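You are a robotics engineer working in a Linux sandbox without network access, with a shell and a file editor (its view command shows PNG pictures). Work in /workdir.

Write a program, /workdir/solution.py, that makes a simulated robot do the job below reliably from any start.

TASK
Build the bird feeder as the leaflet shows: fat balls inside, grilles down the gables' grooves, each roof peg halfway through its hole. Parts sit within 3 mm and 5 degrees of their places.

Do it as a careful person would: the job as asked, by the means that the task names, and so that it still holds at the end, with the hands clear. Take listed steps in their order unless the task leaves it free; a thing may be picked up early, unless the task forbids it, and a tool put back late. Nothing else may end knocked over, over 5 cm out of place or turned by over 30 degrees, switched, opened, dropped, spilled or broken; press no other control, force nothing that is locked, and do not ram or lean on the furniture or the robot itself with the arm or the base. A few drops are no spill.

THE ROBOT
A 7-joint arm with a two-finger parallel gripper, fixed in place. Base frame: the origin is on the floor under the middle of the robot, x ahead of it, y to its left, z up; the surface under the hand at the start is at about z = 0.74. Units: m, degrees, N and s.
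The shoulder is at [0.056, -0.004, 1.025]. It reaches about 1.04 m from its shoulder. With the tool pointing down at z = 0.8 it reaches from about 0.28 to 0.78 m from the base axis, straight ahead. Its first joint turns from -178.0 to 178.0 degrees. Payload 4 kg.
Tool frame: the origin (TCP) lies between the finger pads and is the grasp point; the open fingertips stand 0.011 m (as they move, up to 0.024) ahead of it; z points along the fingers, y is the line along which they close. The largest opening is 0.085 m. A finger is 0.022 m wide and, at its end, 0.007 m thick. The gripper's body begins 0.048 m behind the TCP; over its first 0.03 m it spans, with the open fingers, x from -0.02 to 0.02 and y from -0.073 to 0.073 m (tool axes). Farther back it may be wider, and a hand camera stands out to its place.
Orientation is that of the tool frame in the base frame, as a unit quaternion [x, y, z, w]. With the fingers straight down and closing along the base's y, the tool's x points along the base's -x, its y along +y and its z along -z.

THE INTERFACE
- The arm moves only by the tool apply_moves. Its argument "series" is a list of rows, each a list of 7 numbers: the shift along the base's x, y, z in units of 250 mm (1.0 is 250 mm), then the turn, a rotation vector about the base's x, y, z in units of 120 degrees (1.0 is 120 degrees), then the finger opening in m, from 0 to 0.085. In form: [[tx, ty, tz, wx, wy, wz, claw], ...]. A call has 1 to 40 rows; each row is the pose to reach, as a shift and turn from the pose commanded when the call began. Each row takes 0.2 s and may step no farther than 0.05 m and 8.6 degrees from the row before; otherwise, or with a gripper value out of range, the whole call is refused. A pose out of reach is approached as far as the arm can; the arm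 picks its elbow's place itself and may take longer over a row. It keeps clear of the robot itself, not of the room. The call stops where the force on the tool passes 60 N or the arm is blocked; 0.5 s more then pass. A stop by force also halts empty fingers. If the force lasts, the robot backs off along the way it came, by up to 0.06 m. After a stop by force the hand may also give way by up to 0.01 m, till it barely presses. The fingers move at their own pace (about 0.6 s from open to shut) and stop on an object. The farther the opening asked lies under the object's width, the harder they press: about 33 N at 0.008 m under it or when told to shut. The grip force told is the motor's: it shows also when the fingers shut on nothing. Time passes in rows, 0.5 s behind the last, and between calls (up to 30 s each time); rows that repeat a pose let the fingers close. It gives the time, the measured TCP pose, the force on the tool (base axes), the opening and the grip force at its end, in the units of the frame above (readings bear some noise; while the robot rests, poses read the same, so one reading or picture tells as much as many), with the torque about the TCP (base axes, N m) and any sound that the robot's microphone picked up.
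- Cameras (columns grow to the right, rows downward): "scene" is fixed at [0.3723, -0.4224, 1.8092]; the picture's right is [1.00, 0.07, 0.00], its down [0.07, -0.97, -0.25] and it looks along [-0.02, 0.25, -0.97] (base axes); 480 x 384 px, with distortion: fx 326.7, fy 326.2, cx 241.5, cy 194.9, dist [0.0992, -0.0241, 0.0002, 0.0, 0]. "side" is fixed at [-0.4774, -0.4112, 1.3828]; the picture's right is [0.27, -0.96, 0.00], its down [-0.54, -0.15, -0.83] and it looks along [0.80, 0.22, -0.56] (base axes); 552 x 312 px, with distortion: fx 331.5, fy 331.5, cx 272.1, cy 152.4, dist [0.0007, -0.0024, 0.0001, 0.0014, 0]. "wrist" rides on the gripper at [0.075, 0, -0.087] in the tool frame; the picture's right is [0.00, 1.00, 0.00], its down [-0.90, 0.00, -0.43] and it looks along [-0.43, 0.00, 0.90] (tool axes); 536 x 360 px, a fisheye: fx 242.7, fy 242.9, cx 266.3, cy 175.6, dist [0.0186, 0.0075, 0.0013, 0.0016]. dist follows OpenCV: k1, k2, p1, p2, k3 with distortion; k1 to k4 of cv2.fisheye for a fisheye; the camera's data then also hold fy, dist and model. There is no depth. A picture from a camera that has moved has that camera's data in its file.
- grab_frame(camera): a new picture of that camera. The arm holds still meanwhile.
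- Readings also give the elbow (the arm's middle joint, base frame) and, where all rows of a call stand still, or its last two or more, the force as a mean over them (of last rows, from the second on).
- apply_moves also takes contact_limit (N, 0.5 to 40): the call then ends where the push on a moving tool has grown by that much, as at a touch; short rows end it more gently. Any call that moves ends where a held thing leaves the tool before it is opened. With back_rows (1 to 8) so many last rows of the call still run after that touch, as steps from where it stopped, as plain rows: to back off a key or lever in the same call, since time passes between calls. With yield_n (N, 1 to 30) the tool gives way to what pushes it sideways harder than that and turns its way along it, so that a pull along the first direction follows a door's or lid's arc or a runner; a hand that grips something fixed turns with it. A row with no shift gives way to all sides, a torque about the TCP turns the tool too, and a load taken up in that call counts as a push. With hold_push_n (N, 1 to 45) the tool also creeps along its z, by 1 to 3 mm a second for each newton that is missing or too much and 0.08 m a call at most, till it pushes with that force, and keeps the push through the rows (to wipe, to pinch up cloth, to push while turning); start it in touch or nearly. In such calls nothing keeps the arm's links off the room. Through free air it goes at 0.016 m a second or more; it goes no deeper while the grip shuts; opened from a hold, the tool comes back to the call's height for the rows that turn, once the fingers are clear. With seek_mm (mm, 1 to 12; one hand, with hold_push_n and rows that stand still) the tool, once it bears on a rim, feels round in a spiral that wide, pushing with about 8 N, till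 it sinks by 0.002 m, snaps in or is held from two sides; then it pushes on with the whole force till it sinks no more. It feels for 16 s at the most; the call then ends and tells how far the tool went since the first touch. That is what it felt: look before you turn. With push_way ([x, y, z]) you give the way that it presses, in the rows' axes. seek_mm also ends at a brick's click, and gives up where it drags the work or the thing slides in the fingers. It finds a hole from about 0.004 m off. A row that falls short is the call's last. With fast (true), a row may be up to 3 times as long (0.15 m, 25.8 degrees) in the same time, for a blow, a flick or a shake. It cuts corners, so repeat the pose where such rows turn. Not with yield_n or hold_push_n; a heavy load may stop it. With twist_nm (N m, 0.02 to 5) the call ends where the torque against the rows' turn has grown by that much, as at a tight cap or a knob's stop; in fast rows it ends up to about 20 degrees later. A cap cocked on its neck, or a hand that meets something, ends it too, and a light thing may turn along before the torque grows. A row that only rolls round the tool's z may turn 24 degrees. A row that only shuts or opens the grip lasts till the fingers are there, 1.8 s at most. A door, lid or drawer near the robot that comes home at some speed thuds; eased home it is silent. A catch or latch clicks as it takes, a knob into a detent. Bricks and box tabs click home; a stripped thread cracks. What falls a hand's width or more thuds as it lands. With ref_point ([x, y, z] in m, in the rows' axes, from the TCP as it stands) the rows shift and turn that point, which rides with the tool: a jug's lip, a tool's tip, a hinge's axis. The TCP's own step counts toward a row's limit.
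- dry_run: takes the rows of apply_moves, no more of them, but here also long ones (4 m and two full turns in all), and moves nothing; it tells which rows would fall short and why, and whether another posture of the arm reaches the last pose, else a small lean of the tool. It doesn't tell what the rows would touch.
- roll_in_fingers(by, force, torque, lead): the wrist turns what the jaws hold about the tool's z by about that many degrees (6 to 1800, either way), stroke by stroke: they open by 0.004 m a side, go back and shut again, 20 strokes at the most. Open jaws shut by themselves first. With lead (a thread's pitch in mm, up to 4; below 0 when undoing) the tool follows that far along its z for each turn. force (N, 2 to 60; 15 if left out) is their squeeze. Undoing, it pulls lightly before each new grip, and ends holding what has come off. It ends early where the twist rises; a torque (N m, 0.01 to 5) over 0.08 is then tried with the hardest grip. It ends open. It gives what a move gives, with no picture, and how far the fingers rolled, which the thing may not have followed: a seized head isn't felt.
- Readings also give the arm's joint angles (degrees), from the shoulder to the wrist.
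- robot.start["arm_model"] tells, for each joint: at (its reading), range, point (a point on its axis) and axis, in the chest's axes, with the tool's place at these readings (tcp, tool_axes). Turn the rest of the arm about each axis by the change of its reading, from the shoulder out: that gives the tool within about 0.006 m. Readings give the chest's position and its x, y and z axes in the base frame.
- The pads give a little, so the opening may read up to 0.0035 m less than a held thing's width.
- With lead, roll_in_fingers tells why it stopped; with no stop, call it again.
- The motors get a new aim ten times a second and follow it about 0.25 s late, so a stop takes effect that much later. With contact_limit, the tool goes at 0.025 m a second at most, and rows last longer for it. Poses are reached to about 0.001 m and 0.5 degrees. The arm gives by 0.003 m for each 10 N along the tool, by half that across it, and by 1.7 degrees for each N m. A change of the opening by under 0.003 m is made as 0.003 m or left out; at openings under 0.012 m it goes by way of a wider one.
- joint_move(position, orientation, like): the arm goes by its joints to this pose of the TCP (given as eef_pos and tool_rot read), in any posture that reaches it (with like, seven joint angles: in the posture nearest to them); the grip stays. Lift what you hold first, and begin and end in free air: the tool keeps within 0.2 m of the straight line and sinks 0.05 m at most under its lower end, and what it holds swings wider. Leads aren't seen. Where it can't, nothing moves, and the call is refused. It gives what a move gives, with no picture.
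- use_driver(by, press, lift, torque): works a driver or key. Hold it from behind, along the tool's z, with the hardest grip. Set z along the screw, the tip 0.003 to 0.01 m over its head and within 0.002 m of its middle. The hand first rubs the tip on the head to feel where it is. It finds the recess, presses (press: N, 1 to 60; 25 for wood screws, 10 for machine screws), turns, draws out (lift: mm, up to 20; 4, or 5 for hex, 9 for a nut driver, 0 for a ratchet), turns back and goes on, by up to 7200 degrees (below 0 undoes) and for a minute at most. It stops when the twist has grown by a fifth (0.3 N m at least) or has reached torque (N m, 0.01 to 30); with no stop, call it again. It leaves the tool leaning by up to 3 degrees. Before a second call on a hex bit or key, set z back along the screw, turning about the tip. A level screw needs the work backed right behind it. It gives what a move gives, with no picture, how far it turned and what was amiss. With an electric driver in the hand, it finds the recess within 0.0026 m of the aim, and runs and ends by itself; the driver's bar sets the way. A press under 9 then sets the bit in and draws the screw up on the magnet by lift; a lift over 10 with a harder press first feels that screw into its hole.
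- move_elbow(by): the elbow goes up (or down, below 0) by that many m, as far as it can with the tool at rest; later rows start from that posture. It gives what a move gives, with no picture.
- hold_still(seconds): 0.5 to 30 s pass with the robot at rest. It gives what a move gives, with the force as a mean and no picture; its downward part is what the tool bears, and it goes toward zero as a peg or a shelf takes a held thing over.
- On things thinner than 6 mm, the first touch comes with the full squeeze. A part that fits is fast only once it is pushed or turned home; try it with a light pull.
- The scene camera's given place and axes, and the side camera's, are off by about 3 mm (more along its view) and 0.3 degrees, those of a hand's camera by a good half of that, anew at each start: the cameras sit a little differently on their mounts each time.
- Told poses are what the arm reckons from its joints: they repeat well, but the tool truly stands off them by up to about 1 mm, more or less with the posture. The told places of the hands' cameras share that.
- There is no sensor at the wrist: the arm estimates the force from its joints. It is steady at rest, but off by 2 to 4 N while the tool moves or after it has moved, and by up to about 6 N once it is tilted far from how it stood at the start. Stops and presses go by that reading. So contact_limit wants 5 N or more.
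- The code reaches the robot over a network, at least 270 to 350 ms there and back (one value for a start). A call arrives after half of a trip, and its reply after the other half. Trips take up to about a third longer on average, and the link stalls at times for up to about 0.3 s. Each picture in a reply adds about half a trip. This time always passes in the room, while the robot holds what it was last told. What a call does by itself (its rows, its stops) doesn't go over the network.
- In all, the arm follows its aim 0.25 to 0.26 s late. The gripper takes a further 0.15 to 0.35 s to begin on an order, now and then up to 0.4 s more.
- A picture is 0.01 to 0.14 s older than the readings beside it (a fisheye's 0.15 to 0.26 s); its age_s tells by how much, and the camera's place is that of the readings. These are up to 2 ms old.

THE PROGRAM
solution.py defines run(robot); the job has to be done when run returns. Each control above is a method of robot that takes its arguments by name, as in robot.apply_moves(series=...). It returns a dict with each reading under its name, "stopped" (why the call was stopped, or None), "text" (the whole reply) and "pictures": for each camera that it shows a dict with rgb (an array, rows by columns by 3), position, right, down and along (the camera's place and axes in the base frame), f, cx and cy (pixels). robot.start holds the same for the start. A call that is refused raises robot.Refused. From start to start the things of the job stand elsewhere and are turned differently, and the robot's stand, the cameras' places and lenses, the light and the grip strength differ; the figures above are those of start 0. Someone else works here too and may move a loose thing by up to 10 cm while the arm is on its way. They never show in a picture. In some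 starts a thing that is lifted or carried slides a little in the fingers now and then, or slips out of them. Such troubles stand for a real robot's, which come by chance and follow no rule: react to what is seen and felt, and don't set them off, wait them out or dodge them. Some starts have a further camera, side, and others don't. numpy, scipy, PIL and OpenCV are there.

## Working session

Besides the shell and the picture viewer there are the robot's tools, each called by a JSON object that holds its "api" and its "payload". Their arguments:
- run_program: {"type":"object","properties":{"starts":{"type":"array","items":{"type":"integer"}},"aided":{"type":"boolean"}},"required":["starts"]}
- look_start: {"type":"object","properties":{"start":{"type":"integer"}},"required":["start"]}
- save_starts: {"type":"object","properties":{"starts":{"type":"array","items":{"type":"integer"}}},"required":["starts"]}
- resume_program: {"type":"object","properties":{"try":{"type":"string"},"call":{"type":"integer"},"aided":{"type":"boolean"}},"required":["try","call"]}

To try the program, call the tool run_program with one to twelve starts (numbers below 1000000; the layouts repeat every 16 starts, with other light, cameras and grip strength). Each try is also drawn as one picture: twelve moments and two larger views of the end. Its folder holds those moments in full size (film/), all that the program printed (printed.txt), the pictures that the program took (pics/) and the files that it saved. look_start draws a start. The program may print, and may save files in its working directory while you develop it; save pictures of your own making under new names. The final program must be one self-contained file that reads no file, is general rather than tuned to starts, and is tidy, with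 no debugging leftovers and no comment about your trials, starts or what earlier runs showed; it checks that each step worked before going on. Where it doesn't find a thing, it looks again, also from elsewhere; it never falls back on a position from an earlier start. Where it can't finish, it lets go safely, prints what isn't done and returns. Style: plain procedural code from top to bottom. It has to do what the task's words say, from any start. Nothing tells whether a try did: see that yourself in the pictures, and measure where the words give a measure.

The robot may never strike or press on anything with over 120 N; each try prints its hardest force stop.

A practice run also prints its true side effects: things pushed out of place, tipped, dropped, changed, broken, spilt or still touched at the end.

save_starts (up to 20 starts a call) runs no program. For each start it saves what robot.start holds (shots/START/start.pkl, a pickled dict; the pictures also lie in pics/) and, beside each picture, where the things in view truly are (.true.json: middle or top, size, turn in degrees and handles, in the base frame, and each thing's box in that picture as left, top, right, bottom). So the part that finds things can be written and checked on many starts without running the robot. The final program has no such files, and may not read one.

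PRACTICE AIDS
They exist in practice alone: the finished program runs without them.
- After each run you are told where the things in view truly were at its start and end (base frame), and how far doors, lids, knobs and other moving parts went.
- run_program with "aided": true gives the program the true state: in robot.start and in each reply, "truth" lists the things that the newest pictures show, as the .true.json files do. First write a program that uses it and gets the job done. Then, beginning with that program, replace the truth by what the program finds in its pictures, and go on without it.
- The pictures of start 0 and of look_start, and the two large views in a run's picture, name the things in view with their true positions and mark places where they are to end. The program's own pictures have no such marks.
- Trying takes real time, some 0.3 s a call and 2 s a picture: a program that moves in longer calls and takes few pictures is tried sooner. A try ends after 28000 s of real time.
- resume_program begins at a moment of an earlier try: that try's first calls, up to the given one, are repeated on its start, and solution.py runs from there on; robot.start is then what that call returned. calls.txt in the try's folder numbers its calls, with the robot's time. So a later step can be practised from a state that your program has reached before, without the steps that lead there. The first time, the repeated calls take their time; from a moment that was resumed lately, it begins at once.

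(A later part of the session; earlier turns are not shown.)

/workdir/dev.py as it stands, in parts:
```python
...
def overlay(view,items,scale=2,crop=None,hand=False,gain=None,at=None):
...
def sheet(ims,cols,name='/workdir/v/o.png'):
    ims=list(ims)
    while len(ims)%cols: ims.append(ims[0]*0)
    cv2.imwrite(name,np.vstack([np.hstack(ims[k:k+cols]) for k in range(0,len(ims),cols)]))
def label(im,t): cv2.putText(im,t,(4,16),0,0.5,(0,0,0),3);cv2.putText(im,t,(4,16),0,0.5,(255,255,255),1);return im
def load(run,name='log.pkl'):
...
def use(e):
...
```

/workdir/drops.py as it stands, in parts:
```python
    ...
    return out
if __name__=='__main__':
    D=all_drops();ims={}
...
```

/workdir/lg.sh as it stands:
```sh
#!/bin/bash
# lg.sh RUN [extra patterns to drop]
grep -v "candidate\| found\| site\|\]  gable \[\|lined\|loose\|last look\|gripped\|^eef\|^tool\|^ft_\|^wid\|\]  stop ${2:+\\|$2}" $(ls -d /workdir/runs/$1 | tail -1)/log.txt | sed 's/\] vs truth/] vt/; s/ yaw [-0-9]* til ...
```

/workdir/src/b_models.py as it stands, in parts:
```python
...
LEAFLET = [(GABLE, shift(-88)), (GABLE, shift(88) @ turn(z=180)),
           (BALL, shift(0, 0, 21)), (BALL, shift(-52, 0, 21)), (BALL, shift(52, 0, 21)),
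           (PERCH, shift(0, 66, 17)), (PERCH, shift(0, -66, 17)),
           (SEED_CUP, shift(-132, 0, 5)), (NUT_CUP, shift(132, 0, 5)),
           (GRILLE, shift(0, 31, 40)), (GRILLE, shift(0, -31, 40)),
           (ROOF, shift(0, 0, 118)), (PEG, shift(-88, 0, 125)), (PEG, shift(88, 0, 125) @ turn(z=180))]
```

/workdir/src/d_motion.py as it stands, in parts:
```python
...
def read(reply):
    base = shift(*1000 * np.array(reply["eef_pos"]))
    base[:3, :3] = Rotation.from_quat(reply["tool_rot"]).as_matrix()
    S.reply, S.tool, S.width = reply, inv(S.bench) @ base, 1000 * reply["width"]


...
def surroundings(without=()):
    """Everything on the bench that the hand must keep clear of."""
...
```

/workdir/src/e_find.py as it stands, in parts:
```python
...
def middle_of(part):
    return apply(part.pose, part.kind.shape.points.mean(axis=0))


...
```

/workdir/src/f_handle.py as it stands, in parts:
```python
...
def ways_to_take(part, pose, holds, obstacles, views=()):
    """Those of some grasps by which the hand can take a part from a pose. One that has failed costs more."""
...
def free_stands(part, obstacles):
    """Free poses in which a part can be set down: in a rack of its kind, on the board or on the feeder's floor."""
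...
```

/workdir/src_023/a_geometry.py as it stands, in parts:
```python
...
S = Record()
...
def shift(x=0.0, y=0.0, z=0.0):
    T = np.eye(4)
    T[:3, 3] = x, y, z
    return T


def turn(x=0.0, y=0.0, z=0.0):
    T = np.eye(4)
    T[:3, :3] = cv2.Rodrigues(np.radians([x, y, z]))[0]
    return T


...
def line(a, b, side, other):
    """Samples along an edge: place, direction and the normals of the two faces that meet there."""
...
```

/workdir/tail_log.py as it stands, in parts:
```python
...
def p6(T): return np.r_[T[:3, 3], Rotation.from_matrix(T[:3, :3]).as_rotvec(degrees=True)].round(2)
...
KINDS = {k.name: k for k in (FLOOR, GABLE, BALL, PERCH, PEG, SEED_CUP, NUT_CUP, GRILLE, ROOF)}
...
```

{"api": "run_program", "payload": {"starts": [704,705,706,707,708,709,713,714,716,717,718,719], "aided": true}}

```text
start 704: the program ran to its end; ended at 1051 s after 446 calls; force stops 0; side effects: feeder ball was dropped, not set down; feeder gable was dropped, not set down; feeder grille was dropped, not set down; picture: runs/026_start704/film.png
truly, at the start (base frame, m): green gable middle [0.651, -0.12, 0.832], turned -135.0 degrees; wire grille middle [0.565, -0.071, 0.792], turned -135.0 degrees; short roof peg middle [0.242, -0.246, 0.767], turned -135.0 degrees; long perch middle [0.357, -0.131, 0.767], turned -135.0 degrees; sunflower seed cup middle [0.675, -0.054, 0.767], turned -81.0 degrees; green gable middle [0.601, -0.17, 0.832], turned 45.0 degrees; wire grille middle [0.526, -0.033, 0.792], turned -135.0 degrees; short roof peg middle [0.21, -0.214, 0.767], turned -135.0 degrees; long perch middle [0.325, -0.099, 0.767], turned -135.0 degrees; peanut cup middle [0.4, 0.03, 0.767], turned 1.0 degrees; fat ball middle [0.152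, -0.279, 0.781], turned -135.0 degrees; fat ball middle [0.063, -0.31, 0.776], turned 135.0 degrees; fat ball middle [-0.01, -0.402, 0.776], turned 77.0 degrees; red feeder roof middle [0.194, -0.477, 0.78], turned -45.0 degrees; joinery board middle [0.357, -0.251, 0.759], turned -135.0 degrees; feeder floor middle [0.396, -0.29, 0.776], turned -135.0 degrees
truly, at the end (base frame, m): green gable middle [0.333, -0.352, 0.838], turned -135.0 degrees; wire grille middle [0.534, -0.324, 0.756], turned -136.0 degrees; short roof peg middle [0.239, -0.248, 0.767], turned -135.0 degrees; long perch middle [0.442, -0.337, 0.793], turned 45.0 degrees; sunflower seed cup middle [0.489, -0.197, 0.781], turned 73.0 degrees; green gable middle [0.458, -0.228, 0.838], turned 45.0 degrees; wire grille middle [0.417, -0.312, 0.816], turned -135.0 degrees; short roof peg middle [0.21, -0.214, 0.767], turned -135.0 degrees; long perch middle [0.335, -0.078, 0.764], turned -144.0 degrees; peanut cup middle [0.302, -0.383, 0.781], turned 130.0 degrees; fat ball middle [0.396, -0.29, 0.797], turned 3.0 degrees; fat ball middle [0.063, -0.31, 0.776], turned 135.0 degrees; fat ball middle [-0.01, -0.402, 0.776], turned 77.0 degrees; red feeder roof middle [0.194, -0.477, 0.78], turned -45.0 degrees; joinery board middle [0.357, -0.251, 0.759], turned -135.0 degrees; feeder floor middle [0.396, -0.29, 0.776], turned -135.0 degrees

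start 705: the program ran to its end; ended at 969 s after 429 calls; force stops 0; side effects: feeder roof was dropped, not set down; feeder grille was dropped, not set down; feeder grille was dropped, not set down; picture: runs/026_start705/film.png
truly, at the start (base frame, m): green gable middle [0.651, -0.12, 0.832], turned -135.0 degrees; wire grille middle [0.565, -0.072, 0.792], turned -135.0 degrees; short roof peg middle [0.242, -0.246, 0.767], turned -135.0 degrees; long perch middle [0.357, -0.131, 0.767], turned -135.0 degrees; sunflower seed cup middle [0.52, 0.087, 0.767], turned 69.0 degrees; green gable middle [0.601, -0.17, 0.832], turned 45.0 degrees; wire grille middle [0.526, -0.033, 0.792], turned -135.0 degrees; short roof peg middle [0.21, -0.214, 0.767], turned -135.0 degrees; long perch middle [0.325, -0.099, 0.767], turned -135.0 degrees; peanut cup middle [0.455, 0.049, 0.767], turned 136.0 degrees; fat ball middle [0.152, -0.279, 0.781], turned -135.0 degrees; fat ball middle [0.095, -0.336, 0.781], turned -135.0 degrees; fat ball middle [0.0, -0.41, 0.776], turned -168.0 degrees; red feeder roof middle [0.194, -0.477, 0.78], turned -45.0 degrees; feeder floor middle [0.396, -0.29, 0.776], turned -135.0 degrees; joinery board middle [0.357, -0.251, 0.759], turned -135.0 degrees
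truly, at the end (base frame, m): green gable middle [0.334, -0.352, 0.838], turned -136.0 degrees; wire grille middle [0.416, -0.313, 0.816], turned -135.0 degrees; short roof peg middle [0.387, -0.216, 0.781], turned -136.0 degrees; long perch middle [0.354, -0.134, 0.767], turned -135.0 degrees; sunflower seed cup middle [0.52, 0.087, 0.767], turned 69.0 degrees; green gable middle [0.458, -0.228, 0.838], turned 45.0 degrees; wire grille middle [0.395, -0.155, 0.782], turned -135.0 degrees; short roof peg middle [0.458, -0.227, 0.9], turned -135.0 degrees; long perch middle [0.325, -0.099, 0.767], turned -135.0 degrees; peanut cup middle [0.425, -0.04, 0.767], turned -153.0 degrees; fat ball middle [0.152, -0.279, 0.781], turned -135.0 degrees; fat ball middle [0.095, -0.336, 0.781], turned -135.0 degrees; fat ball middle [0.0, -0.41, 0.776], turned -168.0 degrees; red feeder roof middle [0.47, -0.399, 0.799], turned -131.0 degrees; joinery board middle [0.357, -0.251, 0.759], turned -135.0 degrees; feeder floor middle [0.396, -0.29, 0.776], turned -135.0 degrees

start 706: the program ran to its end; ended at 1361 s after 606 calls; force stops 0; side effects: none; picture: runs/026_start706/film.png
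truly, at the start (base frame, m): green gable middle [0.595, 0.425, 0.832], turned -90.0 degrees; wire grille middle [0.5, 0.399, 0.792], turned -90.0 degrees; short roof peg middle [0.395, 0.047, 0.767], turned -90.0 degrees; long perch middle [0.395, 0.21, 0.767], turned -90.0 degrees; sunflower seed cup middle [0.294, 0.234, 0.761], turned -163.0 degrees; green gable middle [0.595, 0.355, 0.832], turned 90.0 degrees; wire grille middle [0.445, 0.399, 0.792], turned -90.0 degrees; short roof peg middle [0.35, 0.047, 0.767], turned -90.0 degrees; long perch middle [0.35, 0.21, 0.767], turned -90.0 degrees; peanut cup middle [0.366, 0.408, 0.767], turned 151.0 degrees; fat ball middle [0.355, -0.04, 0.781], turned -90.0 degrees; fat ball middle [0.355, -0.12, 0.781], turned -90.0 degrees; fat ball middle [0.36, -0.295, 0.764], turned 37.0 degrees; red feeder roof middle [0.539, -0.174, 0.78], turned 167.0 degrees; feeder floor middle [0.535, 0.125, 0.776], turned -90.0 degrees; joinery board middle [0.48, 0.125, 0.759], turned -90.0 degrees
truly, at the end (base frame, m): green gable middle [0.535, 0.037, 0.838], turned -91.0 degrees; wire grille middle [0.658, 0.258, 0.758], turned -93.0 degrees; short roof peg middle [0.45, 0.149, 0.757], turned -89.0 degrees; long perch middle [0.395, 0.21, 0.767], turned -90.0 degrees; sunflower seed cup middle [0.293, 0.234, 0.761], turned -163.0 degrees; green gable middle [0.535, 0.213, 0.838], turned 90.0 degrees; wire grille middle [0.567, 0.124, 0.816], turned -90.0 degrees; short roof peg middle [0.535, 0.215, 0.9], turned -90.0 degrees; long perch middle [0.35, 0.21, 0.767], turned -90.0 degrees; peanut cup middle [0.536, -0.006, 0.781], turned 27.0 degrees; fat ball middle [0.355, -0.04, 0.781], turned -90.0 degrees; fat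 ball middle [0.355, -0.12, 0.781], turned -90.0 degrees; fat ball middle [0.358, -0.295, 0.764], turned 37.0 degrees; red feeder roof middle [0.444, -0.207, 0.78], turned 85.0 degrees; joinery board middle [0.48, 0.125, 0.759], turned -90.0 degrees; feeder floor middle [0.535, 0.125, 0.776], turned -90.0 degrees

start 707: the program ran to its end; ended at 1148 s after 479 calls; force stops 0; side effects: none; picture: runs/026_start707/film.png
truly, at the start (base frame, m): green gable middle [0.757, -0.014, 0.832], turned -135.0 degrees; wire grille middle [0.671, 0.035, 0.792], turned -135.0 degrees; short roof peg middle [0.348, -0.14, 0.767], turned -135.0 degrees; long perch middle [0.463, -0.025, 0.767], turned -135.0 degrees; sunflower seed cup middle [0.613, 0.118, 0.767], turned 169.0 degrees; green gable middle [0.707, -0.064, 0.832], turned 45.0 degrees; wire grille middle [0.632, 0.074, 0.792], turned -135.0 degrees; short roof peg middle [0.316, -0.108, 0.767], turned -135.0 degrees; long perch middle [0.431, 0.007, 0.767], turned -135.0 degrees; peanut cup middle [0.422, 0.072, 0.762], turned -63.0 degrees; fat ball middle [0.258, -0.173, 0.781], turned -135.0 degrees; fat ball middle [0.202, -0.23, 0.781], turned -135.0 degrees; fat ball middle [0.082, -0.355, 0.764], turned -54.0 degrees; red feeder roof middle [0.301, -0.371, 0.78], turned -45.0 degrees; bird feeder leaflet middle [0.609, -0.424, 0.873], turned -134.0 degrees; feeder floor middle [0.502, -0.184, 0.776], turned -135.0 degrees
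truly, at the end (base frame, m): green gable middle [0.44, -0.246, 0.838], turned -136.0 degrees; wire grille middle [0.737, -0.105, 0.762], turned -137.0 degrees; short roof peg middle [0.348, -0.14, 0.767], turned -135.0 degrees; long perch middle [0.577, 0.167, 0.757], turned 45.0 degrees; sunflower seed cup middle [0.596, -0.091, 0.781], turned 95.0 degrees; green gable middle [0.565, -0.122, 0.838], turned 46.0 degrees; wire grille middle [0.525, -0.207, 0.816], turned 45.0 degrees; short roof peg middle [0.316, -0.108, 0.767], turned -135.0 degrees; long perch middle [0.549, -0.231, 0.793], turned 45.0 degrees; peanut cup middle [0.41, -0.277, 0.781], turned 171.0 degrees; fat ball middle [0.502, -0.184, 0.797], turned -111.0 degrees; fat ball middle [0.202, -0.23, 0.781], turned -135.0 degrees; fat ball middle [0.082, -0.355, 0.764], turned -54.0 degrees; red feeder roof middle [0.301, -0.371, 0.78], turned -45.0 degrees; joinery board middle [0.463, -0.145, 0.759], turned -135.0 degrees; feeder floor middle [0.502, -0.184, 0.776], turned -135.0 degrees

start 708: the program ran to its end; ended at 1057 s after 459 calls; force stops 0; side effects: feeder ball was dropped, not set down; feeder grille was dropped, not set down; feeder gable was dropped, not set down; picture: runs/026_start708/film.png
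truly, at the start (base frame, m): green gable middle [0.792, -0.12, 0.832], turned -135.0 degrees; wire grille middle [0.706, -0.072, 0.792], turned -135.0 degrees; short roof peg middle [0.383, -0.246, 0.767], turned -135.0 degrees; long perch middle [0.498, -0.131, 0.767], turned -135.0 degrees; sunflower seed cup middle [0.699, 0.095, 0.761], turned 47.0 degrees; green gable middle [0.742, -0.17, 0.832], turned 45.0 degrees; wire grille middle [0.668, -0.033, 0.792], turned -135.0 degrees; short roof peg middle [0.351, -0.214, 0.767], turned -135.0 degrees; long perch middle [0.467, -0.099, 0.767], turned -135.0 degrees; peanut cup middle [0.574, 0.017, 0.767], turned -21.0 degrees; fat ball middle [0.293, -0.279, 0.781], turned -135.0 degrees; fat ball middle [0.216, -0.3, 0.776], turned 124.0 degrees; fat ball middle [0.135, -0.482, 0.764], turned -107.0 degrees; red feeder roof middle [0.306, -0.48, 0.78], turned 42.0 degrees
truly, at the end (base frame, m): green gable middle [0.475, -0.352, 0.838], turned -135.0 degrees; wire grille middle [0.702, -0.171, 0.814], turned -135.0 degrees; short roof peg middle [0.383, -0.246, 0.767], turned -135.0 degrees; long perch middle [0.584, -0.337, 0.793], turned -135.0 degrees; sunflower seed cup middle [0.674, 0.016, 0.772], turned -45.0 degrees; green gable middle [0.6, -0.228, 0.838], turned 46.0 degrees; wire grille middle [0.559, -0.312, 0.816], turned -135.0 degrees; short roof peg middle [0.351, -0.214, 0.767], turned -135.0 degrees; long perch middle [0.467, -0.099, 0.767], turned -135.0 degrees; peanut cup middle [0.423, -0.248, 0.774], turned 123.0 degrees; fat ball middle [0.537, -0.29, 0.797], turned -9.0 degrees; fat ball middle [0.216, -0.3, 0.776], turned 124.0 degrees; fat ball middle [0.135, -0.482, 0.764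], turned -107.0 degrees; red feeder roof middle [0.306, -0.48, 0.78], turned 42.0 degrees; joinery board middle [0.499, -0.251, 0.759], turned -135.0 degrees; feeder floor middle [0.538, -0.29, 0.776], turned -135.0 degrees

start 709: the program ran to its end; ended at 1886 s after 787 calls; force stops 0; side effects: feeder cup on the floor; picture: runs/026_start709/film.png
truly, at the start (base frame, m): green gable middle [0.495, 0.375, 0.832], turned -90.0 degrees; wire grille middle [0.4, 0.349, 0.792], turned -90.0 degrees; short roof peg middle [0.295, -0.003, 0.767], turned -90.0 degrees; long perch middle [0.295, 0.16, 0.767], turned -90.0 degrees; sunflower seed cup middle [0.265, 0.455, 0.763], turned 133.0 degrees; green gable middle [0.495, 0.305, 0.832], turned 90.0 degrees; wire grille middle [0.345, 0.349, 0.792], turned -90.0 degrees; short roof peg middle [0.25, -0.003, 0.767], turned -90.0 degrees; long perch middle [0.25, 0.16, 0.767], turned -90.0 degrees; peanut cup middle [0.177, 0.298, 0.76], turned 102.0 degrees; fat ball middle [0.255, -0.09, 0.781], turned -90.0 degrees; fat ball middle [0.218, -0.283, 0.776], turned 29.0 degrees; fat ball middle [0.39, -0.319, 0.764], turned 8.0 degrees; red feeder roof middle [0.425, -0.2, 0.78], turned 0.0 degrees; feeder floor middle [0.435, 0.075, 0.776], turned -90.0 degrees; joinery board middle [0.38, 0.075, 0.759], turned -90.0 degrees
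truly, at the end (base frame, m): green gable middle [0.435, -0.013, 0.838], turned -90.0 degrees; wire grille middle [0.407, 0.252, 0.787], turned -142.0 degrees; short roof peg middle [0.324, 0.107, 0.757], turned -113.0 degrees; long perch middle [0.295, 0.16, 0.767], turned -90.0 degrees; sunflower seed cup middle [0.265, 0.456, 0.763], turned 130.0 degrees; green gable middle [0.434, 0.162, 0.839], turned 90.0 degrees; wire grille middle [0.466, 0.074, 0.816], turned -90.0 degrees; short roof peg middle [0.434, 0.163, 0.9], turned -90.0 degrees; long perch middle [0.25, 0.16, 0.767], turned -90.0 degrees; peanut cup middle [-0.236, 0.294, 0.02], turned 118.0 degrees; fat ball middle [0.255, -0.09, 0.781], turned -90.0 degrees; fat ball middle [0.218, -0.283, 0.776], turned 29.0 degrees; fat ball middle [0.39, -0.319, 0.764], turned 8.0 degrees; red feeder roof middle [0.435, 0.075, 0.884], turned -90.0 degrees; joinery board middle [0.38, 0.075, 0.759], turned -90.0 degrees; feeder floor middle [0.435, 0.075, 0.776], turned -90.0 degrees

start 713: the program ran to its end; ended at 387 s after 157 calls; force stops 0; side effects: none; picture: runs/026_start713/film.png
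truly, at the start (base frame, m): green gable middle [0.595, 0.375, 0.832], turned -90.0 degrees; wire grille middle [0.5, 0.349, 0.792], turned -90.0 degrees; short roof peg middle [0.395, -0.003, 0.767], turned -90.0 degrees; long perch middle [0.395, 0.16, 0.767], turned -90.0 degrees; sunflower seed cup middle [0.3, 0.441, 0.763], turned -91.0 degrees; green gable middle [0.595, 0.305, 0.832], turned 90.0 degrees; wire grille middle [0.445, 0.349, 0.792], turned -90.0 degrees; short roof peg middle [0.35, -0.003, 0.767], turned -90.0 degrees; long perch middle [0.35, 0.16, 0.767], turned -90.0 degrees; peanut cup middle [0.296, 0.124, 0.761], turned 171.0 degrees; fat ball middle [0.355, -0.09, 0.781], turned -90.0 degrees; fat ball middle [0.31, -0.159, 0.776], turned 101.0 degrees; fat ball middle [0.302, -0.333, 0.764], turned 123.0 degrees; red feeder roof middle [0.482, -0.237, 0.78], turned -5.0 degrees; joinery board middle [0.48, 0.075, 0.759], turned -90.0 degrees; feeder floor middle [0.535, 0.075, 0.776], turned -90.0 degrees
truly, at the end (base frame, m): green gable middle [0.648, 0.274, 0.77], turned -1.0 degrees; wire grille middle [0.5, 0.349, 0.792], turned -90.0 degrees; short roof peg middle [0.395, -0.003, 0.767], turned -90.0 degrees; long perch middle [0.395, 0.16, 0.767], turned -90.0 degrees; sunflower seed cup middle [0.301, 0.443, 0.762], turned -92.0 degrees; green gable middle [0.535, 0.164, 0.838], turned 90.0 degrees; wire grille middle [0.445, 0.349, 0.792], turned -90.0 degrees; short roof peg middle [0.35, -0.003, 0.767], turned -90.0 degrees; long perch middle [0.35, 0.16, 0.767], turned -90.0 degrees; peanut cup middle [0.295, 0.124, 0.761], turned 170.0 degrees; fat ball middle [0.355, -0.09, 0.781], turned -90.0 degrees; fat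 ball middle [0.31, -0.159, 0.776], turned 101.0 degrees; fat ball middle [0.302, -0.333, 0.764], turned 123.0 degrees; red feeder roof middle [0.482, -0.237, 0.78], turned -5.0 degrees; joinery board middle [0.48, 0.075, 0.759], turned -90.0 degrees; feeder floor middle [0.535, 0.075, 0.776], turned -90.0 degrees

start 714: the program ran to its end; ended at 379 s after 158 calls; force stops 0; side effects: none; picture: runs/026_start714/film.png
truly, at the start (base frame, m): green gable middle [0.545, 0.375, 0.832], turned -90.0 degrees; wire grille middle [0.45, 0.349, 0.792], turned -90.0 degrees; short roof peg middle [0.345, -0.003, 0.767], turned -90.0 degrees; long perch middle [0.345, 0.16, 0.767], turned -90.0 degrees; sunflower seed cup middle [0.297, 0.429, 0.767], turned 94.0 degrees; green gable middle [0.545, 0.305, 0.832], turned 90.0 degrees; wire grille middle [0.395, 0.349, 0.792], turned -90.0 degrees; short roof peg middle [0.3, -0.003, 0.767], turned -90.0 degrees; long perch middle [0.3, 0.16, 0.767], turned -90.0 degrees; peanut cup middle [0.235, 0.155, 0.755], turned 166.0 degrees; fat ball middle [0.305, -0.09, 0.781], turned -90.0 degrees; fat ball middle [0.305, -0.17, 0.781], turned -90.0 degrees; fat ball middle [0.242, -0.375, 0.764], turned -104.0 degrees; red feeder roof middle [0.475, -0.2, 0.78], turned 0.0 degrees; boiled egg middle [0.41, -0.38, 0.772], turned -90.0 degrees; small honey pot middle [0.505, -0.38, 0.766], turned -90.0 degrees
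truly, at the end (base frame, m): green gable middle [0.635, 0.249, 0.824], turned -91.0 degrees; wire grille middle [0.45, 0.349, 0.792], turned -90.0 degrees; short roof peg middle [0.345, -0.003, 0.767], turned -90.0 degrees; long perch middle [0.345, 0.16, 0.767], turned -90.0 degrees; sunflower seed cup middle [0.297, 0.429, 0.767], turned 94.0 degrees; green gable middle [0.484, 0.163, 0.838], turned 90.0 degrees; wire grille middle [0.395, 0.349, 0.792], turned -90.0 degrees; short roof peg middle [0.3, -0.003, 0.767], turned -90.0 degrees; long perch middle [0.3, 0.16, 0.767], turned -90.0 degrees; peanut cup middle [0.235, 0.155, 0.755], turned 166.0 degrees; fat ball middle [0.305, -0.09, 0.781], turned -90.0 degrees; fat ball middle [0.305, -0.17, 0.781], turned -90.0 degrees; fat ball middle [0.242, -0.375, 0.764], turned -104.0 degrees; red feeder roof middle [0.475, -0.2, 0.78], turned 0.0 degrees; joinery board middle [0.43, 0.075, 0.759], turned -90.0 degrees; feeder floor middle [0.485, 0.075, 0.776], turned -90.0 degrees

start 716: the program ran to its end; ended at 959 s after 398 calls; force stops 0; side effects: none; picture: runs/026_start716/film.png
truly, at the start (base frame, m): green gable middle [0.686, -0.156, 0.832], turned -135.0 degrees; wire grille middle [0.6, -0.107, 0.792], turned -135.0 degrees; short roof peg middle [0.277, -0.281, 0.767], turned -135.0 degrees; long perch middle [0.392, -0.166, 0.767], turned -135.0 degrees; sunflower seed cup middle [0.574, 0.018, 0.767], turned -155.0 degrees; green gable middle [0.636, -0.205, 0.832], turned 45.0 degrees; wire grille middle [0.561, -0.068, 0.792], turned -135.0 degrees; short roof peg middle [0.245, -0.25, 0.767], turned -135.0 degrees; long perch middle [0.361, -0.134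, 0.767], turned -135.0 degrees; peanut cup middle [0.483, 0.058, 0.763], turned 38.0 degrees; fat ball middle [0.187, -0.315, 0.781], turned -135.0 degrees; fat ball middle [0.131, -0.371, 0.781], turned -135.0 degrees; fat ball middle [0.074, -0.428, 0.781], turned -135.0 degrees; red feeder roof middle [0.23, -0.513, 0.78], turned -45.0 degrees
truly, at the end (base frame, m): green gable middle [0.369, -0.388, 0.838], turned -135.0 degrees; wire grille middle [0.452, -0.349, 0.816], turned -135.0 degrees; short roof peg middle [0.336, -0.177, 0.763], turned -129.0 degrees; long perch middle [0.392, -0.166, 0.767], turned -135.0 degrees; sunflower seed cup middle [0.574, 0.018, 0.767], turned -155.0 degrees; green gable middle [0.493, -0.263, 0.839], turned 45.0 degrees; wire grille middle [0.409, -0.305, 0.816], turned 45.0 degrees; short roof peg middle [0.492, -0.264, 0.9], turned -135.0 degrees; long perch middle [0.361, -0.134, 0.767], turned -135.0 degrees; peanut cup middle [0.337, -0.419, 0.781], turned -22.0 degrees; fat ball middle [0.187, -0.315, 0.781], turned -135.0 degrees; fat ball middle [0.131, -0.371, 0.781], turned -135.0 degrees; fat ball middle [0.074, -0.428, 0.781], turned -135.0 degrees; red feeder roof middle [0.431, -0.325, 0.884], turned 45.0 degrees; joinery board middle [0.393, -0.287, 0.759], turned -135.0 degrees; feeder floor middle [0.431, -0.326, 0.776], turned -135.0 degrees

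start 717: the program ran to its end; ended at 382 s after 158 calls; force stops 0; side effects: none; picture: runs/026_start717/film.png
truly, at the start (base frame, m): green gable middle [0.721, -0.12, 0.832], turned -135.0 degrees; wire grille middle [0.636, -0.072, 0.792], turned -135.0 degrees; short roof peg middle [0.312, -0.246, 0.767], turned -135.0 degrees; long perch middle [0.428, -0.131, 0.767], turned -135.0 degrees; sunflower seed cup middle [0.563, 0.105, 0.767], turned 131.0 degrees; green gable middle [0.672, -0.17, 0.832], turned 45.0 degrees; wire grille middle [0.597, -0.033, 0.792], turned -135.0 degrees; short roof peg middle [0.281, -0.214, 0.767], turned -135.0 degrees; long perch middle [0.396, -0.099, 0.767], turned -135.0 degrees; peanut cup middle [0.735, -0.049, 0.767], turned 14.0 degrees; fat ball middle [0.275, -0.328, 0.776], turned -145.0 degrees; fat ball middle [0.166, -0.336, 0.781], turned -135.0 degrees; fat ball middle [0.053, -0.392, 0.776], turned 104.0 degrees; red feeder roof middle [0.265, -0.477, 0.78], turned -45.0 degrees; feeder floor middle [0.467, -0.29, 0.776], turned -135.0 degrees; joinery board middle [0.428, -0.251, 0.759], turned -135.0 degrees
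truly, at the end (base frame, m): green gable middle [0.774, -0.261, 0.785], turned -135.0 degrees; wire grille middle [0.636, -0.072, 0.792], turned -135.0 degrees; short roof peg middle [0.312, -0.246, 0.767], turned -135.0 degrees; long perch middle [0.428, -0.131, 0.767], turned -135.0 degrees; sunflower seed cup middle [0.563, 0.105, 0.767], turned 131.0 degrees; green gable middle [0.529, -0.228, 0.838], turned 45.0 degrees; wire grille middle [0.597, -0.033, 0.792], turned -135.0 degrees; short roof peg middle [0.281, -0.214, 0.767], turned -135.0 degrees; long perch middle [0.396, -0.099, 0.767], turned -135.0 degrees; peanut cup middle [0.735, -0.049, 0.767], turned 14.0 degrees; fat ball middle [0.275, -0.328, 0.776], turned -145.0 degrees; fat ball middle [0.166, -0.336, 0.781], turned -135.0 degrees; fat ball middle [0.053, -0.392, 0.776], turned 104.0 degrees; red feeder roof middle [0.265, -0.477, 0.78], turned -45.0 degrees; joinery board middle [0.428, -0.251, 0.759], turned -135.0 degrees; feeder floor middle [0.467, -0.29, 0.776], turned -135.0 degrees

start 718: the program ran to its end; ended at 416 s after 172 calls; force stops 0; side effects: none; picture: runs/026_start718/film.png
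truly, at the start (base frame, m): green gable middle [0.757, -0.085, 0.832], turned -135.0 degrees; wire grille middle [0.671, -0.036, 0.792], turned -135.0 degrees; short roof peg middle [0.348, -0.211, 0.767], turned -135.0 degrees; long perch middle [0.463, -0.096, 0.767], turned -135.0 degrees; sunflower seed cup middle [0.56, 0.075, 0.767], turned 52.0 degrees; green gable middle [0.707, -0.134, 0.832], turned 45.0 degrees; wire grille middle [0.632, 0.003, 0.792], turned -135.0 degrees; short roof peg middle [0.316, -0.179, 0.767], turned -135.0 degrees; long perch middle [0.431, -0.064, 0.767], turned -135.0 degrees; peanut cup middle [0.428, 0.007, 0.762], turned -160.0 degrees; fat ball middle [0.258, -0.244, 0.781], turned -135.0 degrees; fat ball middle [0.201, -0.301, 0.781], turned -135.0 degrees; fat ball middle [0.145, -0.357, 0.781], turned -135.0 degrees; red feeder roof middle [0.3, -0.442, 0.78], turned -45.0 degrees; joinery board middle [0.463, -0.216, 0.759], turned -135.0 degrees; feeder floor middle [0.502, -0.255, 0.776], turned -135.0 degrees
truly, at the end (base frame, m): green gable middle [0.658, -0.191, 0.797], turned -120.0 degrees; wire grille middle [0.671, -0.036, 0.792], turned -135.0 degrees; short roof peg middle [0.348, -0.211, 0.767], turned -135.0 degrees; long perch middle [0.463, -0.096, 0.767], turned -135.0 degrees; sunflower seed cup middle [0.56, 0.075, 0.767], turned 52.0 degrees; green gable middle [0.565, -0.192, 0.838], turned 45.0 degrees; wire grille middle [0.632, 0.003, 0.792], turned -135.0 degrees; short roof peg middle [0.316, -0.179, 0.767], turned -135.0 degrees; long perch middle [0.431, -0.064, 0.767], turned -135.0 degrees; peanut cup middle [0.428, 0.007, 0.762], turned -161.0 degrees; fat ball middle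 [0.258, -0.244, 0.781], turned -135.0 degrees; fat ball middle [0.201, -0.301, 0.781], turned -135.0 degrees; fat ball middle [0.145, -0.357, 0.781], turned -135.0 degrees; red feeder roof middle [0.3, -0.442, 0.78], turned -45.0 degrees; joinery board middle [0.463, -0.216, 0.759], turned -135.0 degrees; feeder floor middle [0.502, -0.255, 0.776], turned -135.0 degrees

start 719: the program ran to its end; ended at 434 s after 185 calls; force stops 0; side effects: none; picture: runs/026_start719/film.png
truly, at the start (base frame, m): green gable middle [0.686, -0.085, 0.832], turned -135.0 degrees; wire grille middle [0.6, -0.036, 0.792], turned -135.0 degrees; short roof peg middle [0.277, -0.211, 0.767], turned -135.0 degrees; long perch middle [0.392, -0.096, 0.767], turned -135.0 degrees; sunflower seed cup middle [0.704, -0.011, 0.767], turned -24.0 degrees; green gable middle [0.636, -0.134, 0.832], turned 45.0 degrees; wire grille middle [0.561, 0.003, 0.792], turned -135.0 degrees; short roof peg middle [0.245, -0.179, 0.767], turned -135.0 degrees; long perch middle [0.361, -0.064, 0.767], turned -135.0 degrees; peanut cup middle [0.742, -0.077, 0.767], turned -113.0 degrees; fat ball middle [0.187, -0.244, 0.781], turned -135.0 degrees; fat ball middle [0.131, -0.301, 0.781], turned -135.0 degrees; fat ball middle [0.035, -0.34, 0.776], turned 111.0 degrees; red feeder roof middle [0.23, -0.442, 0.78], turned -45.0 degrees
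truly, at the end (base frame, m): green gable middle [0.493, -0.193, 0.838], turned 45.0 degrees; wire grille middle [0.601, -0.035, 0.792], turned -135.0 degrees; short roof peg middle [0.277, -0.211, 0.767], turned -135.0 degrees; long perch middle [0.392, -0.096, 0.767], turned -135.0 degrees; sunflower seed cup middle [0.704, -0.011, 0.767], turned -24.0 degrees; green gable middle [0.589, -0.106, 0.808], turned 128.0 degrees; wire grille middle [0.561, 0.003, 0.792], turned -135.0 degrees; short roof peg middle [0.245, -0.179, 0.767], turned -135.0 degrees; long perch middle [0.361, -0.064, 0.767], turned -135.0 degrees; peanut cup middle [0.742, -0.077, 0.767], turned -113.0 degrees; fat ball middle [0.187, -0.244, 0.781], turned -135.0 degrees; fat ball middle [0.131, -0.301, 0.781], turned -135.0 degrees; fat ball middle [0.035, -0.34, 0.776], turned 111.0 degrees; red feeder roof middle [0.23, -0.442, 0.78], turned -45.0 degrees; joinery board middle [0.393, -0.216, 0.759], turned -135.0 degrees; feeder floor middle [0.431, -0.255, 0.776], turned -135.0 degrees
```

```bash
cd /workdir; cat > dsum.py <<'E'
import sys,glob,re,itertools
for d in sorted(glob.glob(f'/workdir/runs/{sys.argv[1]}')):
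    L=open(d+'/log.txt').read().split('\n');steps=[]
    for l in L:
        if '=====' in l: steps.append([l.split(' ')[0]+l.split('===== ')[1].split(' [')[0].split()[-1],[]])
        elif steps:
            t=l.split('] ',1)[-1]
            if t.startswith('DROP'): steps[-1][1].append('DROP')
            elif t.startswith('TROUBLE') and 'forced' not in t: steps[-1][1].append(re.sub(r'the |roof peg|gable|grille|peanut cup|sunflower seed cup|fat ball|roof|perch','',t[8:]).strip()[:26])
            elif t.startswith('stand'): steps[-1][1].append('stand')
            elif t.startswith('found'): steps[-1][1].append('found(t%s)'%t.split('tilt')[-1].strip()[:4])
            elif t.startswith('FAILED'): steps[-1][1].append('FAILED'+('!!!' if 'Traceback' in t else ''))
    print(d[-3:],end=': ')
    for n,ev in steps:
        if ev: print(n,','.join(k+(f'x{c}' if c>1 else '') for k,g in itertools.groupby(ev) for c in [len(list(g))])[:230],end='\n     ')
    print()
E
python dsum.py '026*'
```

```text
704: [27/13]gable DROP,found(t90),stand
     [103/31]gable DROP,found(t0)
     [157/45]ball DROP,found(t164)
     [204/59]perch DROP,found(t8)
     [261/73]cup DROP,found(t0)
     [311/87]cup DROP,found(t91)
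     [362/101]grille DROP,found(t0),isn't where it was,found(t89)
     
705: [56/21]gable stopped in row 4: held thi,found(t0)
     [115/35]cup DROP,found(t180),there is no way to gripx9,FAILED
     [180/59]grille DROP,found(t14)
     [232/74]grille DROP,found(t44),there is no way to gripx9,FAILED
     [297/98]roof DROP,found(t162),there is no way to gripx9,FAILED
     [363/122]peg DROP,found(t4),there is no way to grip
     
706: [147/30]cup DROP,found(t0)
     [199/44]grille DROP,found(t114),fingers missed
     [266/62]grille fingers missedx10,FAILED
     [398/92]roof DROP,arm fell shortx9,FAILED
     [539/131]peg DROP,found(t90),there is no way to grip
     
707: [27/13]gable DROP,found(t0)
     [96/27]gable DROP,found(t0)
     [164/41]ball DROP,found(t124)
     [214/55]perch DROP,found(t63),stand
     [281/73]cup DROP,found(t0)
     [332/87]cup DROP,found(t0),stand
     [397/105]grille DROP,found(t120),isn't where it was,found(t120)
     
708: [27/13]gable DROP,found(t0)
     [81/27]gable DROP,found(t0)
     [136/41]ball DROP,found(t27)
     [186/55]perch DROP,found(t135)
     [231/69]cup DROP,found(t90),there is no way to gripx9,FAILED
     [296/93]cup DROP,found(t156),there is no way to gripx9,FAILED
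     [364/117]grille DROP,found(t3),there is no way to grip
     
709: [183/31]cup DROP,a  wasn't foundx9,FAILED
     [561/196]grille DROP,found(t100),there is no way to grip
     [622/213]grille there is no way to gripx10,FAILED
     [672/233]roof DROP,found(t0)
     [723/247]peg DROP,found(t116),there is no way to grip
     
713: [27/13]gable DROP,found(t27)
     [81/27]gable DROP,found(t98),there is no way to gripx9,FAILED
     
714: [27/13]gable DROP,found(t0)
     [79/27]gable DROP,found(t42),there is no way to gripx9,FAILED
     
716: [91/29]cup DROP,found(t0),isn't where it was,found(t0),there is no way to gripx8,FAILED
     [163/56]grille DROP,found(t0)
     [221/71]grille DROP,found(t12)
     [288/89]roof DROP,found(t19)
     [335/103]peg DROP,found(t133),there is no way to grip
     
717: [27/13]gable DROP,found(t0)
     [81/27]gable DROP,found(t90),there is no way to gripx9,FAILED
     
718: [27/13]gable DROP,found(t0)
     [95/27]gable DROP,found(t76),there is no way to gripx9,FAILED
     
719: [59/28]gable DROP,found(t82),there is no way to grip
     [124/44]gable there is no way to gripx10,FAILED
     
```

```bash
cd /workdir && cat > nogrip.py <<'E'
from dev import *
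import dev,re
def cases(pattern='026_*'):
    out=[]
    for d in sorted(glob.glob('runs/'+pattern)):
        run=os.path.basename(d);L=open(d+'/log.txt').read().split('\n');E=None;seen=set();seat=None
        for i,l in enumerate(L):
            if '=====' in l: seat=np.array(l.split('[')[2].split(']')[0].split(),float)
            if 'TROUBLE there is no way to grip' in l or 'TROUBLE the fingers missed' in l:
                loc=[m for m in L[:i] if ' located ' in m][-1];name=loc.split('located ')[1].split(' [')[0]
                v=np.array(loc.split('[')[2].split(']')[0].split(),float);key=(name,)+tuple((v[:2]/60).round())
                if any(k[0]==name and norm(np.subtract(k[1:],key[1:]))<1.5 for k in seen): continue
                seen.add(key);E=E or load(run);n=int(loc.split('/')[1].split(']')[0])
                out.append(Record(run=run,E=E[n-2:n],name=name,pose=shift(*v[:3])@turn(*v[3:]),line=loc,seat=[s for k,s in LEAFLET if k.name==name and np.allclose(s[:3,3],seat)][0]))
    return out
def setup(c):
    use(c.E[1]);kind=KINDS[c.name]
    part=min([p for p in S.parts if p.kind is kind and p.pose is not None],key=lambda p:norm((p.pose-c.pose)[:3,3]))
    part.pose=c.pose;return part
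if __name__=='__main__':
    ims=[]
    for k,c in enumerate(cases()):
        part=setup(c);kind=part.kind;obs=surroundings([part])
        plans=ways_to_take(part,part.pose,kind.grasps+kind.regrasps,obs)
        print(k,c.run[-3:],c.name[:9],p6(c.pose).round(),'takes',len(plans),'stands',len(list(free_stands(part,obs))),c.line.split('] ',2)[2][:48])
        ims.append(label(cv2.resize(overlay(c.E[0]['view'],[(kind,c.pose)],1,crop=(400,300),at=middle_of(part)),(320,240)),f'{k} {c.name}'))
    sheet(ims,5)
E
python nogrip.py
```

```text
0 705 peanut cu [-197. -156.  -11. -180.    0.    0.] takes 0 stands 20 0.71 0.76 vs truth [-0.6 0.2 -1.8] yaw 18 tilt 1
1 705 grille [ -94.  -97.    4.   -0.  -66. -167.] takes 0 stands 7 0.65 0.6 vs truth [0.4 -1.8 -2.4] yaw -180 tilt 
2 705 roof [  26.  132.   15. -163.   -7.   -8.] takes 0 stands 0 0.67 0.7 vs truth [-0.1 2.9 -20.1] yaw -0 tilt 1
3 705 roof peg [-45. -59.   4.   0.   0. 179.] takes 0 stands 7 0.68 0.64 vs truth [-0.2 -0.7 -1.1] yaw -180 til
4 706 grille [-37. 116.  16.   0.   0.   0.] takes 22 stands 3 0.5 0.57 vs truth [92.6 -6.5 34.2] yaw 3 tilt 11
5 706 roof peg [ -23.  -85.  -20.   -0.   -0. -179.] takes 0 stands 7 0.57 0.46 vs truth [-0.8 1.1 -1.] yaw -179 tilt 
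6 708 sunflower [-310. -123.   -5.  -71.   68.  -69.] takes 0 stands 17 0.7 0.74 vs truth [-0.5 -0.1 -0.5] yaw -179 tilt
7 708 peanut cu [  54. -112.   -6.  162.    1.    2.] takes 4 stands 20 0.72 0.68 vs truth [-0.8 -0.1 -3.6] yaw 102 tilt
8 708 grille [-285.   51.  -14. -100.   -6.   -5.] takes 0 stands 3 0.45 0.49 vs truth [-87.5 21.2 -51.8] yaw 1 tilt
9 709 grille [-177.  -31.   10.   88.  -50.  -32.] takes 18 stands 3 0.62 0.59 vs truth [-0.4 1.1 -1.3] yaw 0 tilt 10
10 709 roof peg [ -32. -114.  -21.   -0.    0.  157.] takes 0 stands 7 0.66 0.66 vs truth [-1.4 0.6 -2.] yaw 180 tilt 1
11 713 gable [-137.   93.    1.  -34.  -92.    5.] takes 0 stands 14 0.52 0.51 vs truth [59.4 -18.4 69.4] yaw 0 tilt 
12 714 gable [-166.  107.    1.  -41.   -8.   -4.] takes 8 stands 10 0.62 0.53 vs truth [6.5 -42.8 15.9] yaw 0 tilt 4
13 716 peanut cu [456.  16.   2. 179.  -0.  -2.] takes 4 stands 20 0.63 0.65 vs truth [323.2 18. -3.3] yaw -112 til
14 716 roof peg [ -38. -174.  -13.   -4.  -16.    5.] takes 0 stands 7 0.75 0.77 vs truth [0.3 -0.1 -0.2] yaw 0 tilt 13
15 717 gable [-238.  132.    9.  -90.    0.    0.] takes 0 stands 12 0.61 0.58 vs truth [-0.6 -62.6 62.4] yaw -0 tilt
16 718 gable [-215.   66.    4. -109.    7. -141.] takes 0 stands 8 0.83 0.82 vs truth [-59. 4. 45.3] yaw -180 tilt 
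17 719 gable [-154.    9.   21.  -26.  -79.   35.] takes 0 stands 26 0.68 0.7 vs truth [61.9 4.1 52.9] yaw 179 tilt 8
```

View /workdir/v/o.png

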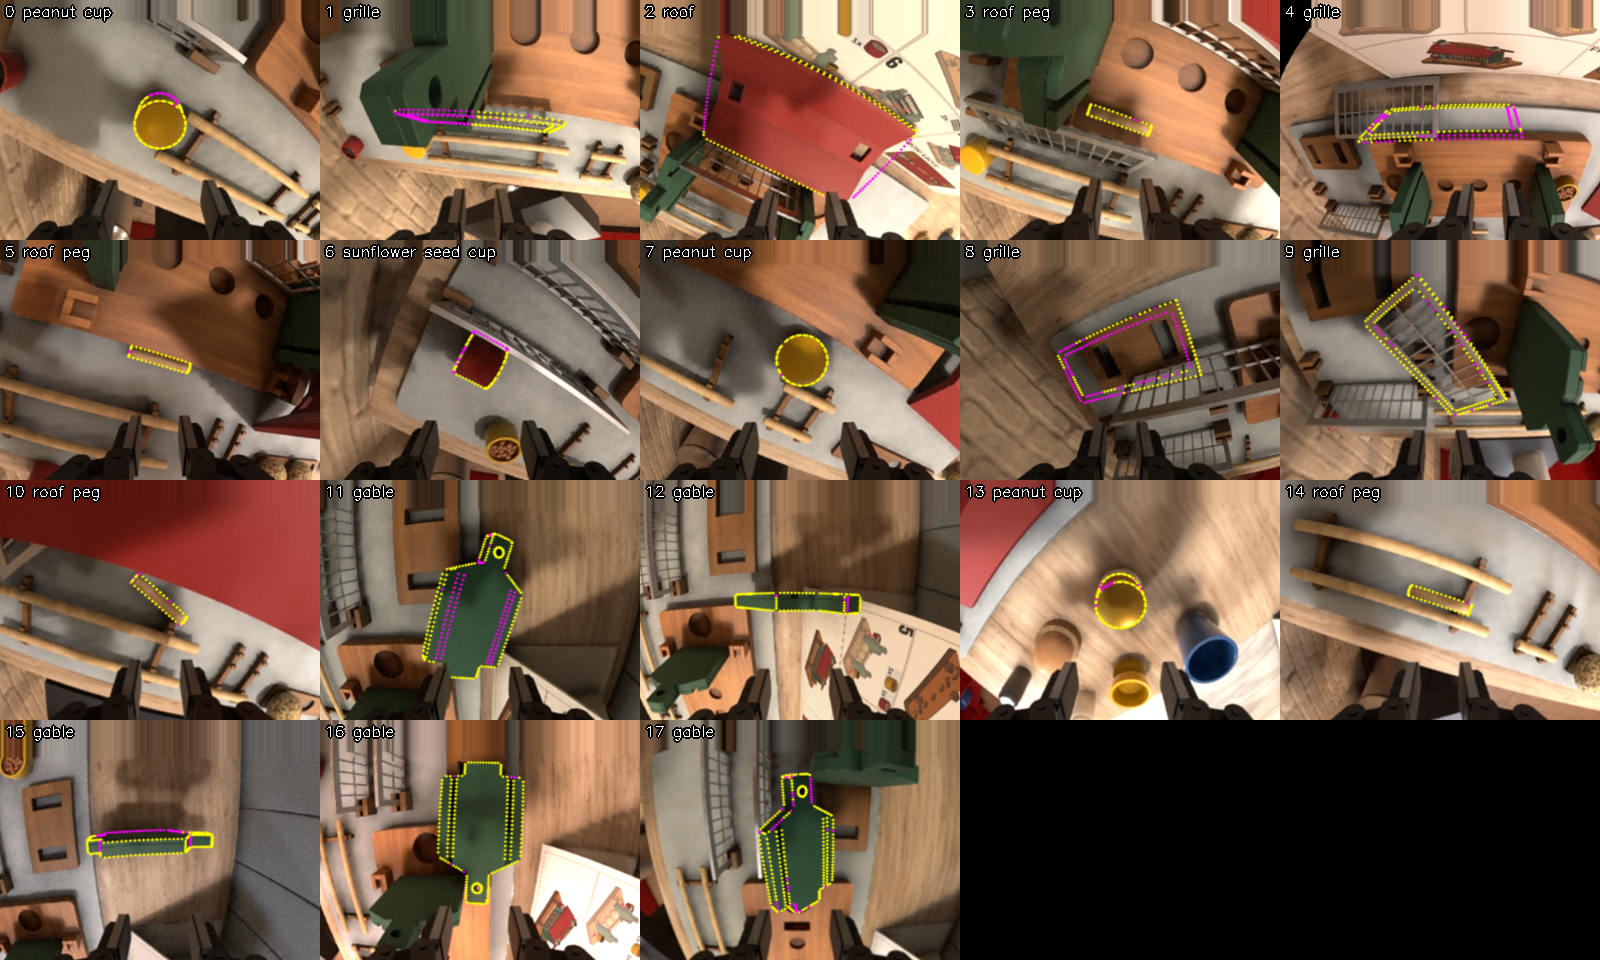

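```bash
cd /workdir && ./lg.sh 026_start704 "grooves" | sed -n '/DROP gable/,/put 0/p' | head -12; echo; grep -v "lined\|stop" runs/026_start716/log.txt | sed -n '/DROP peanut/,/no way to grip/p' | grep -v candidate | cut -c1-150; echo;  grep -v "candidate" runs/026_start706/log.txt | sed -n '/DROP roof \|===== roof \[/,$p' | head -14 | cut -c1-420; echo; grep  "candidate\|found" runs/026_start706/log.txt | grep grille | sed -n '15,45p' | awk '$(NF-1)>0.45 || /found/' | cut -c1-130
```

```text
[41/16] DROP gable 3 10 [-151.51 25.55 195.]
[41/16] TROUBLE forced drop
[54/21] located gable [-94.75 22.9 9.03 104.72 -36.69 104.07] 0.57 0.56 vs truth [-48.8 38.3 63.5] t 90
[54/21] stand [-62.5 0. 7.9 0. 90. 0.] 24 32.7 [320.76 -0.14 -0.62] [360. -0. 0.]
[62/23] grip [-0.22 0.35 0.29 -0.13 0. 0.18] 0.82 [-0.27 0.22 0.26 -0.6 0.04 0.13] 0.82 vs truth [-63. -0.9 63.9] t 90
[73/25] located gable [-62.7 -0.64 8.67 0.29 89.77 0.78] 0.85 0.82 vs truth [-62.7 -1.5 63.2] t 90
[73/25] plan 48.7 [180.59 43.77 -0.76] 40
[81/27] grip [-0.92 0.22 -0.71 -0.12 -0.34 0.18] 0.48 [-0.94 0.21 -0.77 -0.35 -0.36 0.41] 0.49 vs truth [-2.4 -1.1 -0.1] t 1
[83/28] grip [-1.12 0.13 -0.66 -0.09 -0.4 0.19] 0.48 [-1.17 -0.06 -0.56 -0.17 -0.39 0.43] 0.49 vs truth [-1.9 -0.7 -0.8] t 0
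[89/28] put 0 16.31 [-0.08 0.13 16.27] [0.07 0.13 0.04] [2.0, 0.2, 2.7] True False
[116/34] DROP gable 13 20 [-22.13 56.32 266.8]
[116/34] TROUBLE forced drop

[104/32] DROP peanut cup 22 31 [137.43 -0.43 175.9]
[104/32] TROUBLE forced drop
[112/35] found peanut cup [422.3 16.95 32.8 155.62 5.56 73.42] vs truth [289.5 19. 27.8] yaw -101 tilt 0
[116/37]  loose [435.09 23.69 44.9 141.99 5.21 -18.28] 0.16 plain 0.07
[116/37] located peanut cup [435.09 23.69 44.9 141.99 5.21 -18.28] 0.16 0.06 vs truth [302.3 25.8 39.9] yaw -112 tilt 0
[116/37] TROUBLE the peanut cup isn't where it was
[123/40] found peanut cup [454.9 15.6 5.45 177.41 -0.04 -1.7] vs truth [322.1 17.7 0.4] yaw -112 tilt 0
[127/42]  loose [455.99 15.94 1.66 179.22 -0.15 -2.47] 0.63 plain 0.34
[127/42] located peanut cup [455.99 15.94 1.66 179.22 -0.15 -2.47] 0.63 0.65 vs truth [323.2 18. -3.3] yaw -112 tilt 0
[127/42] TROUBLE there is no way to grip the peanut cup

[398/92] ===== roof [0. 0. 118.] call 398 real 1174 cpu 153 clock 823.4
[402/94]  loose [301.32 2.91 13.01 0.1 -0.03 77.34] 0.75 plain 0.75
[402/94] located roof [301.33 2.97 13.1 0. -0. 77.34] 0.75 0.77 vs truth [-0.3 0.8 -0.9] yaw -179 tilt 0
[402/94] plan 0.3 [257.34 -0. -0.] 33
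[404/95] last look [-0.02 0.34 0.22 0.09 0.05 -0.06] 0.71 vs truth [-0.3 1.2 -0.7] yaw -180 tilt 0
[407/95] gripped 17.9 32.9 [0.11 -0.37 -0.42 -0.14 -0.04 -0.24]
[410/95]  !! None heard: thud [-0.4, 1.2, -1.6]
[410/95] DROP roof 9 17 [107.01 1.1 279.6]
[410/95] TROUBLE forced drop
[424/99]  short [83.5 -12.06 -0.94 0.32 -4.17 -0.14] [-279.74 -60. 193.04] [180. 10. 0.] [175.3, -54.1, 95.5, 84.2, 52.8, 83.3, -167.3] [-196.24 -72.06 192.1] [179.88 5.83 -0.33] rm can: row 4 (row 4: joint 1 at its end (1 is at the shoulder); short by 0.019 m and 1.0 degrees) joints allow a turn about the tool's z of: [0.0, -340.0] chest position: [0.0002, 0.0001, 1.0248] chest axes: [[1.0, 0.0, 0.0], [0.0, 1.0, 0.0
[425/99]  short [82.3 -11.06 2.86 0.32 -4.17 -0.14] [-279.74 -60. 193.04] [180. 10. 0.] [175.5, -54.4, 94.7, 83.5, 53.2, 84.2, -167.4] [-197.44 -71.06 195.9] [179.88 5.83 -0.33] rm can: row 1 (row 1: joint 1 at its end (1 is at the shoulder); short by 0.018 m and 0.0 degrees) joints allow a turn about the tool's z of: [0.0, -340.0] chest position: [0.0002, 0.0001, 1.0248] chest axes: [[1.0, 0.0, 0.0], [0.0, 1.0, 0.0]
[426/99]  short [81.71 -9.16 13.76 0.44 -3.84 -0.72] [-279.74 -60. 193.04] [180. 10. -0.] [175.5, -51.6, 97.3, 82.5, 50.0, 82.8, -165.4] [-198.03 -69.16 206.8] [179.32 6.16 -0.46] rm can: row 1 (row 1: joint 1 at its end (1 is at the shoulder); short by 0.02 m and 0.0 degrees) joints allow a turn about the tool's z of: [10.0, -340.0] chest position: [0.0002, 0.0001, 1.0248] chest axes: [[1.0, 0.0, 0.0], [0.0, 1.0, 0.
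[426/99] TROUBLE the arm fell short
[438/103]  joints [175.4, -55.8, 93.3, 83.9, 54.3, 85.0, -168.2] [-95. -90. 190.] [180. 0. 0.]

[27/13] found grille [-273.1 -34.08 13.72 0.6 -0.02 -0.06] vs truth [-1.6 0.8 -2.3] yaw 0 tilt 0
[221/50]  candidate grille [15.35 115.38 7.58 1.81 1.42 -0.6] 0.94 0.46 0.0
[221/50]  candidate grille [15.33 115.38 7.66 1.78 1.35 -0.61] 0.89 0.46 0.0
[221/50]  candidate grille [15.13 115.47 7.45 1.76 1.4 -0.68] 0.81 0.47 0.0
[221/50] found grille [15.35 115.38 7.58 1.81 1.42 -0.6] vs truth [145.3 -7.2 25.6] yaw 3 tilt 114
```

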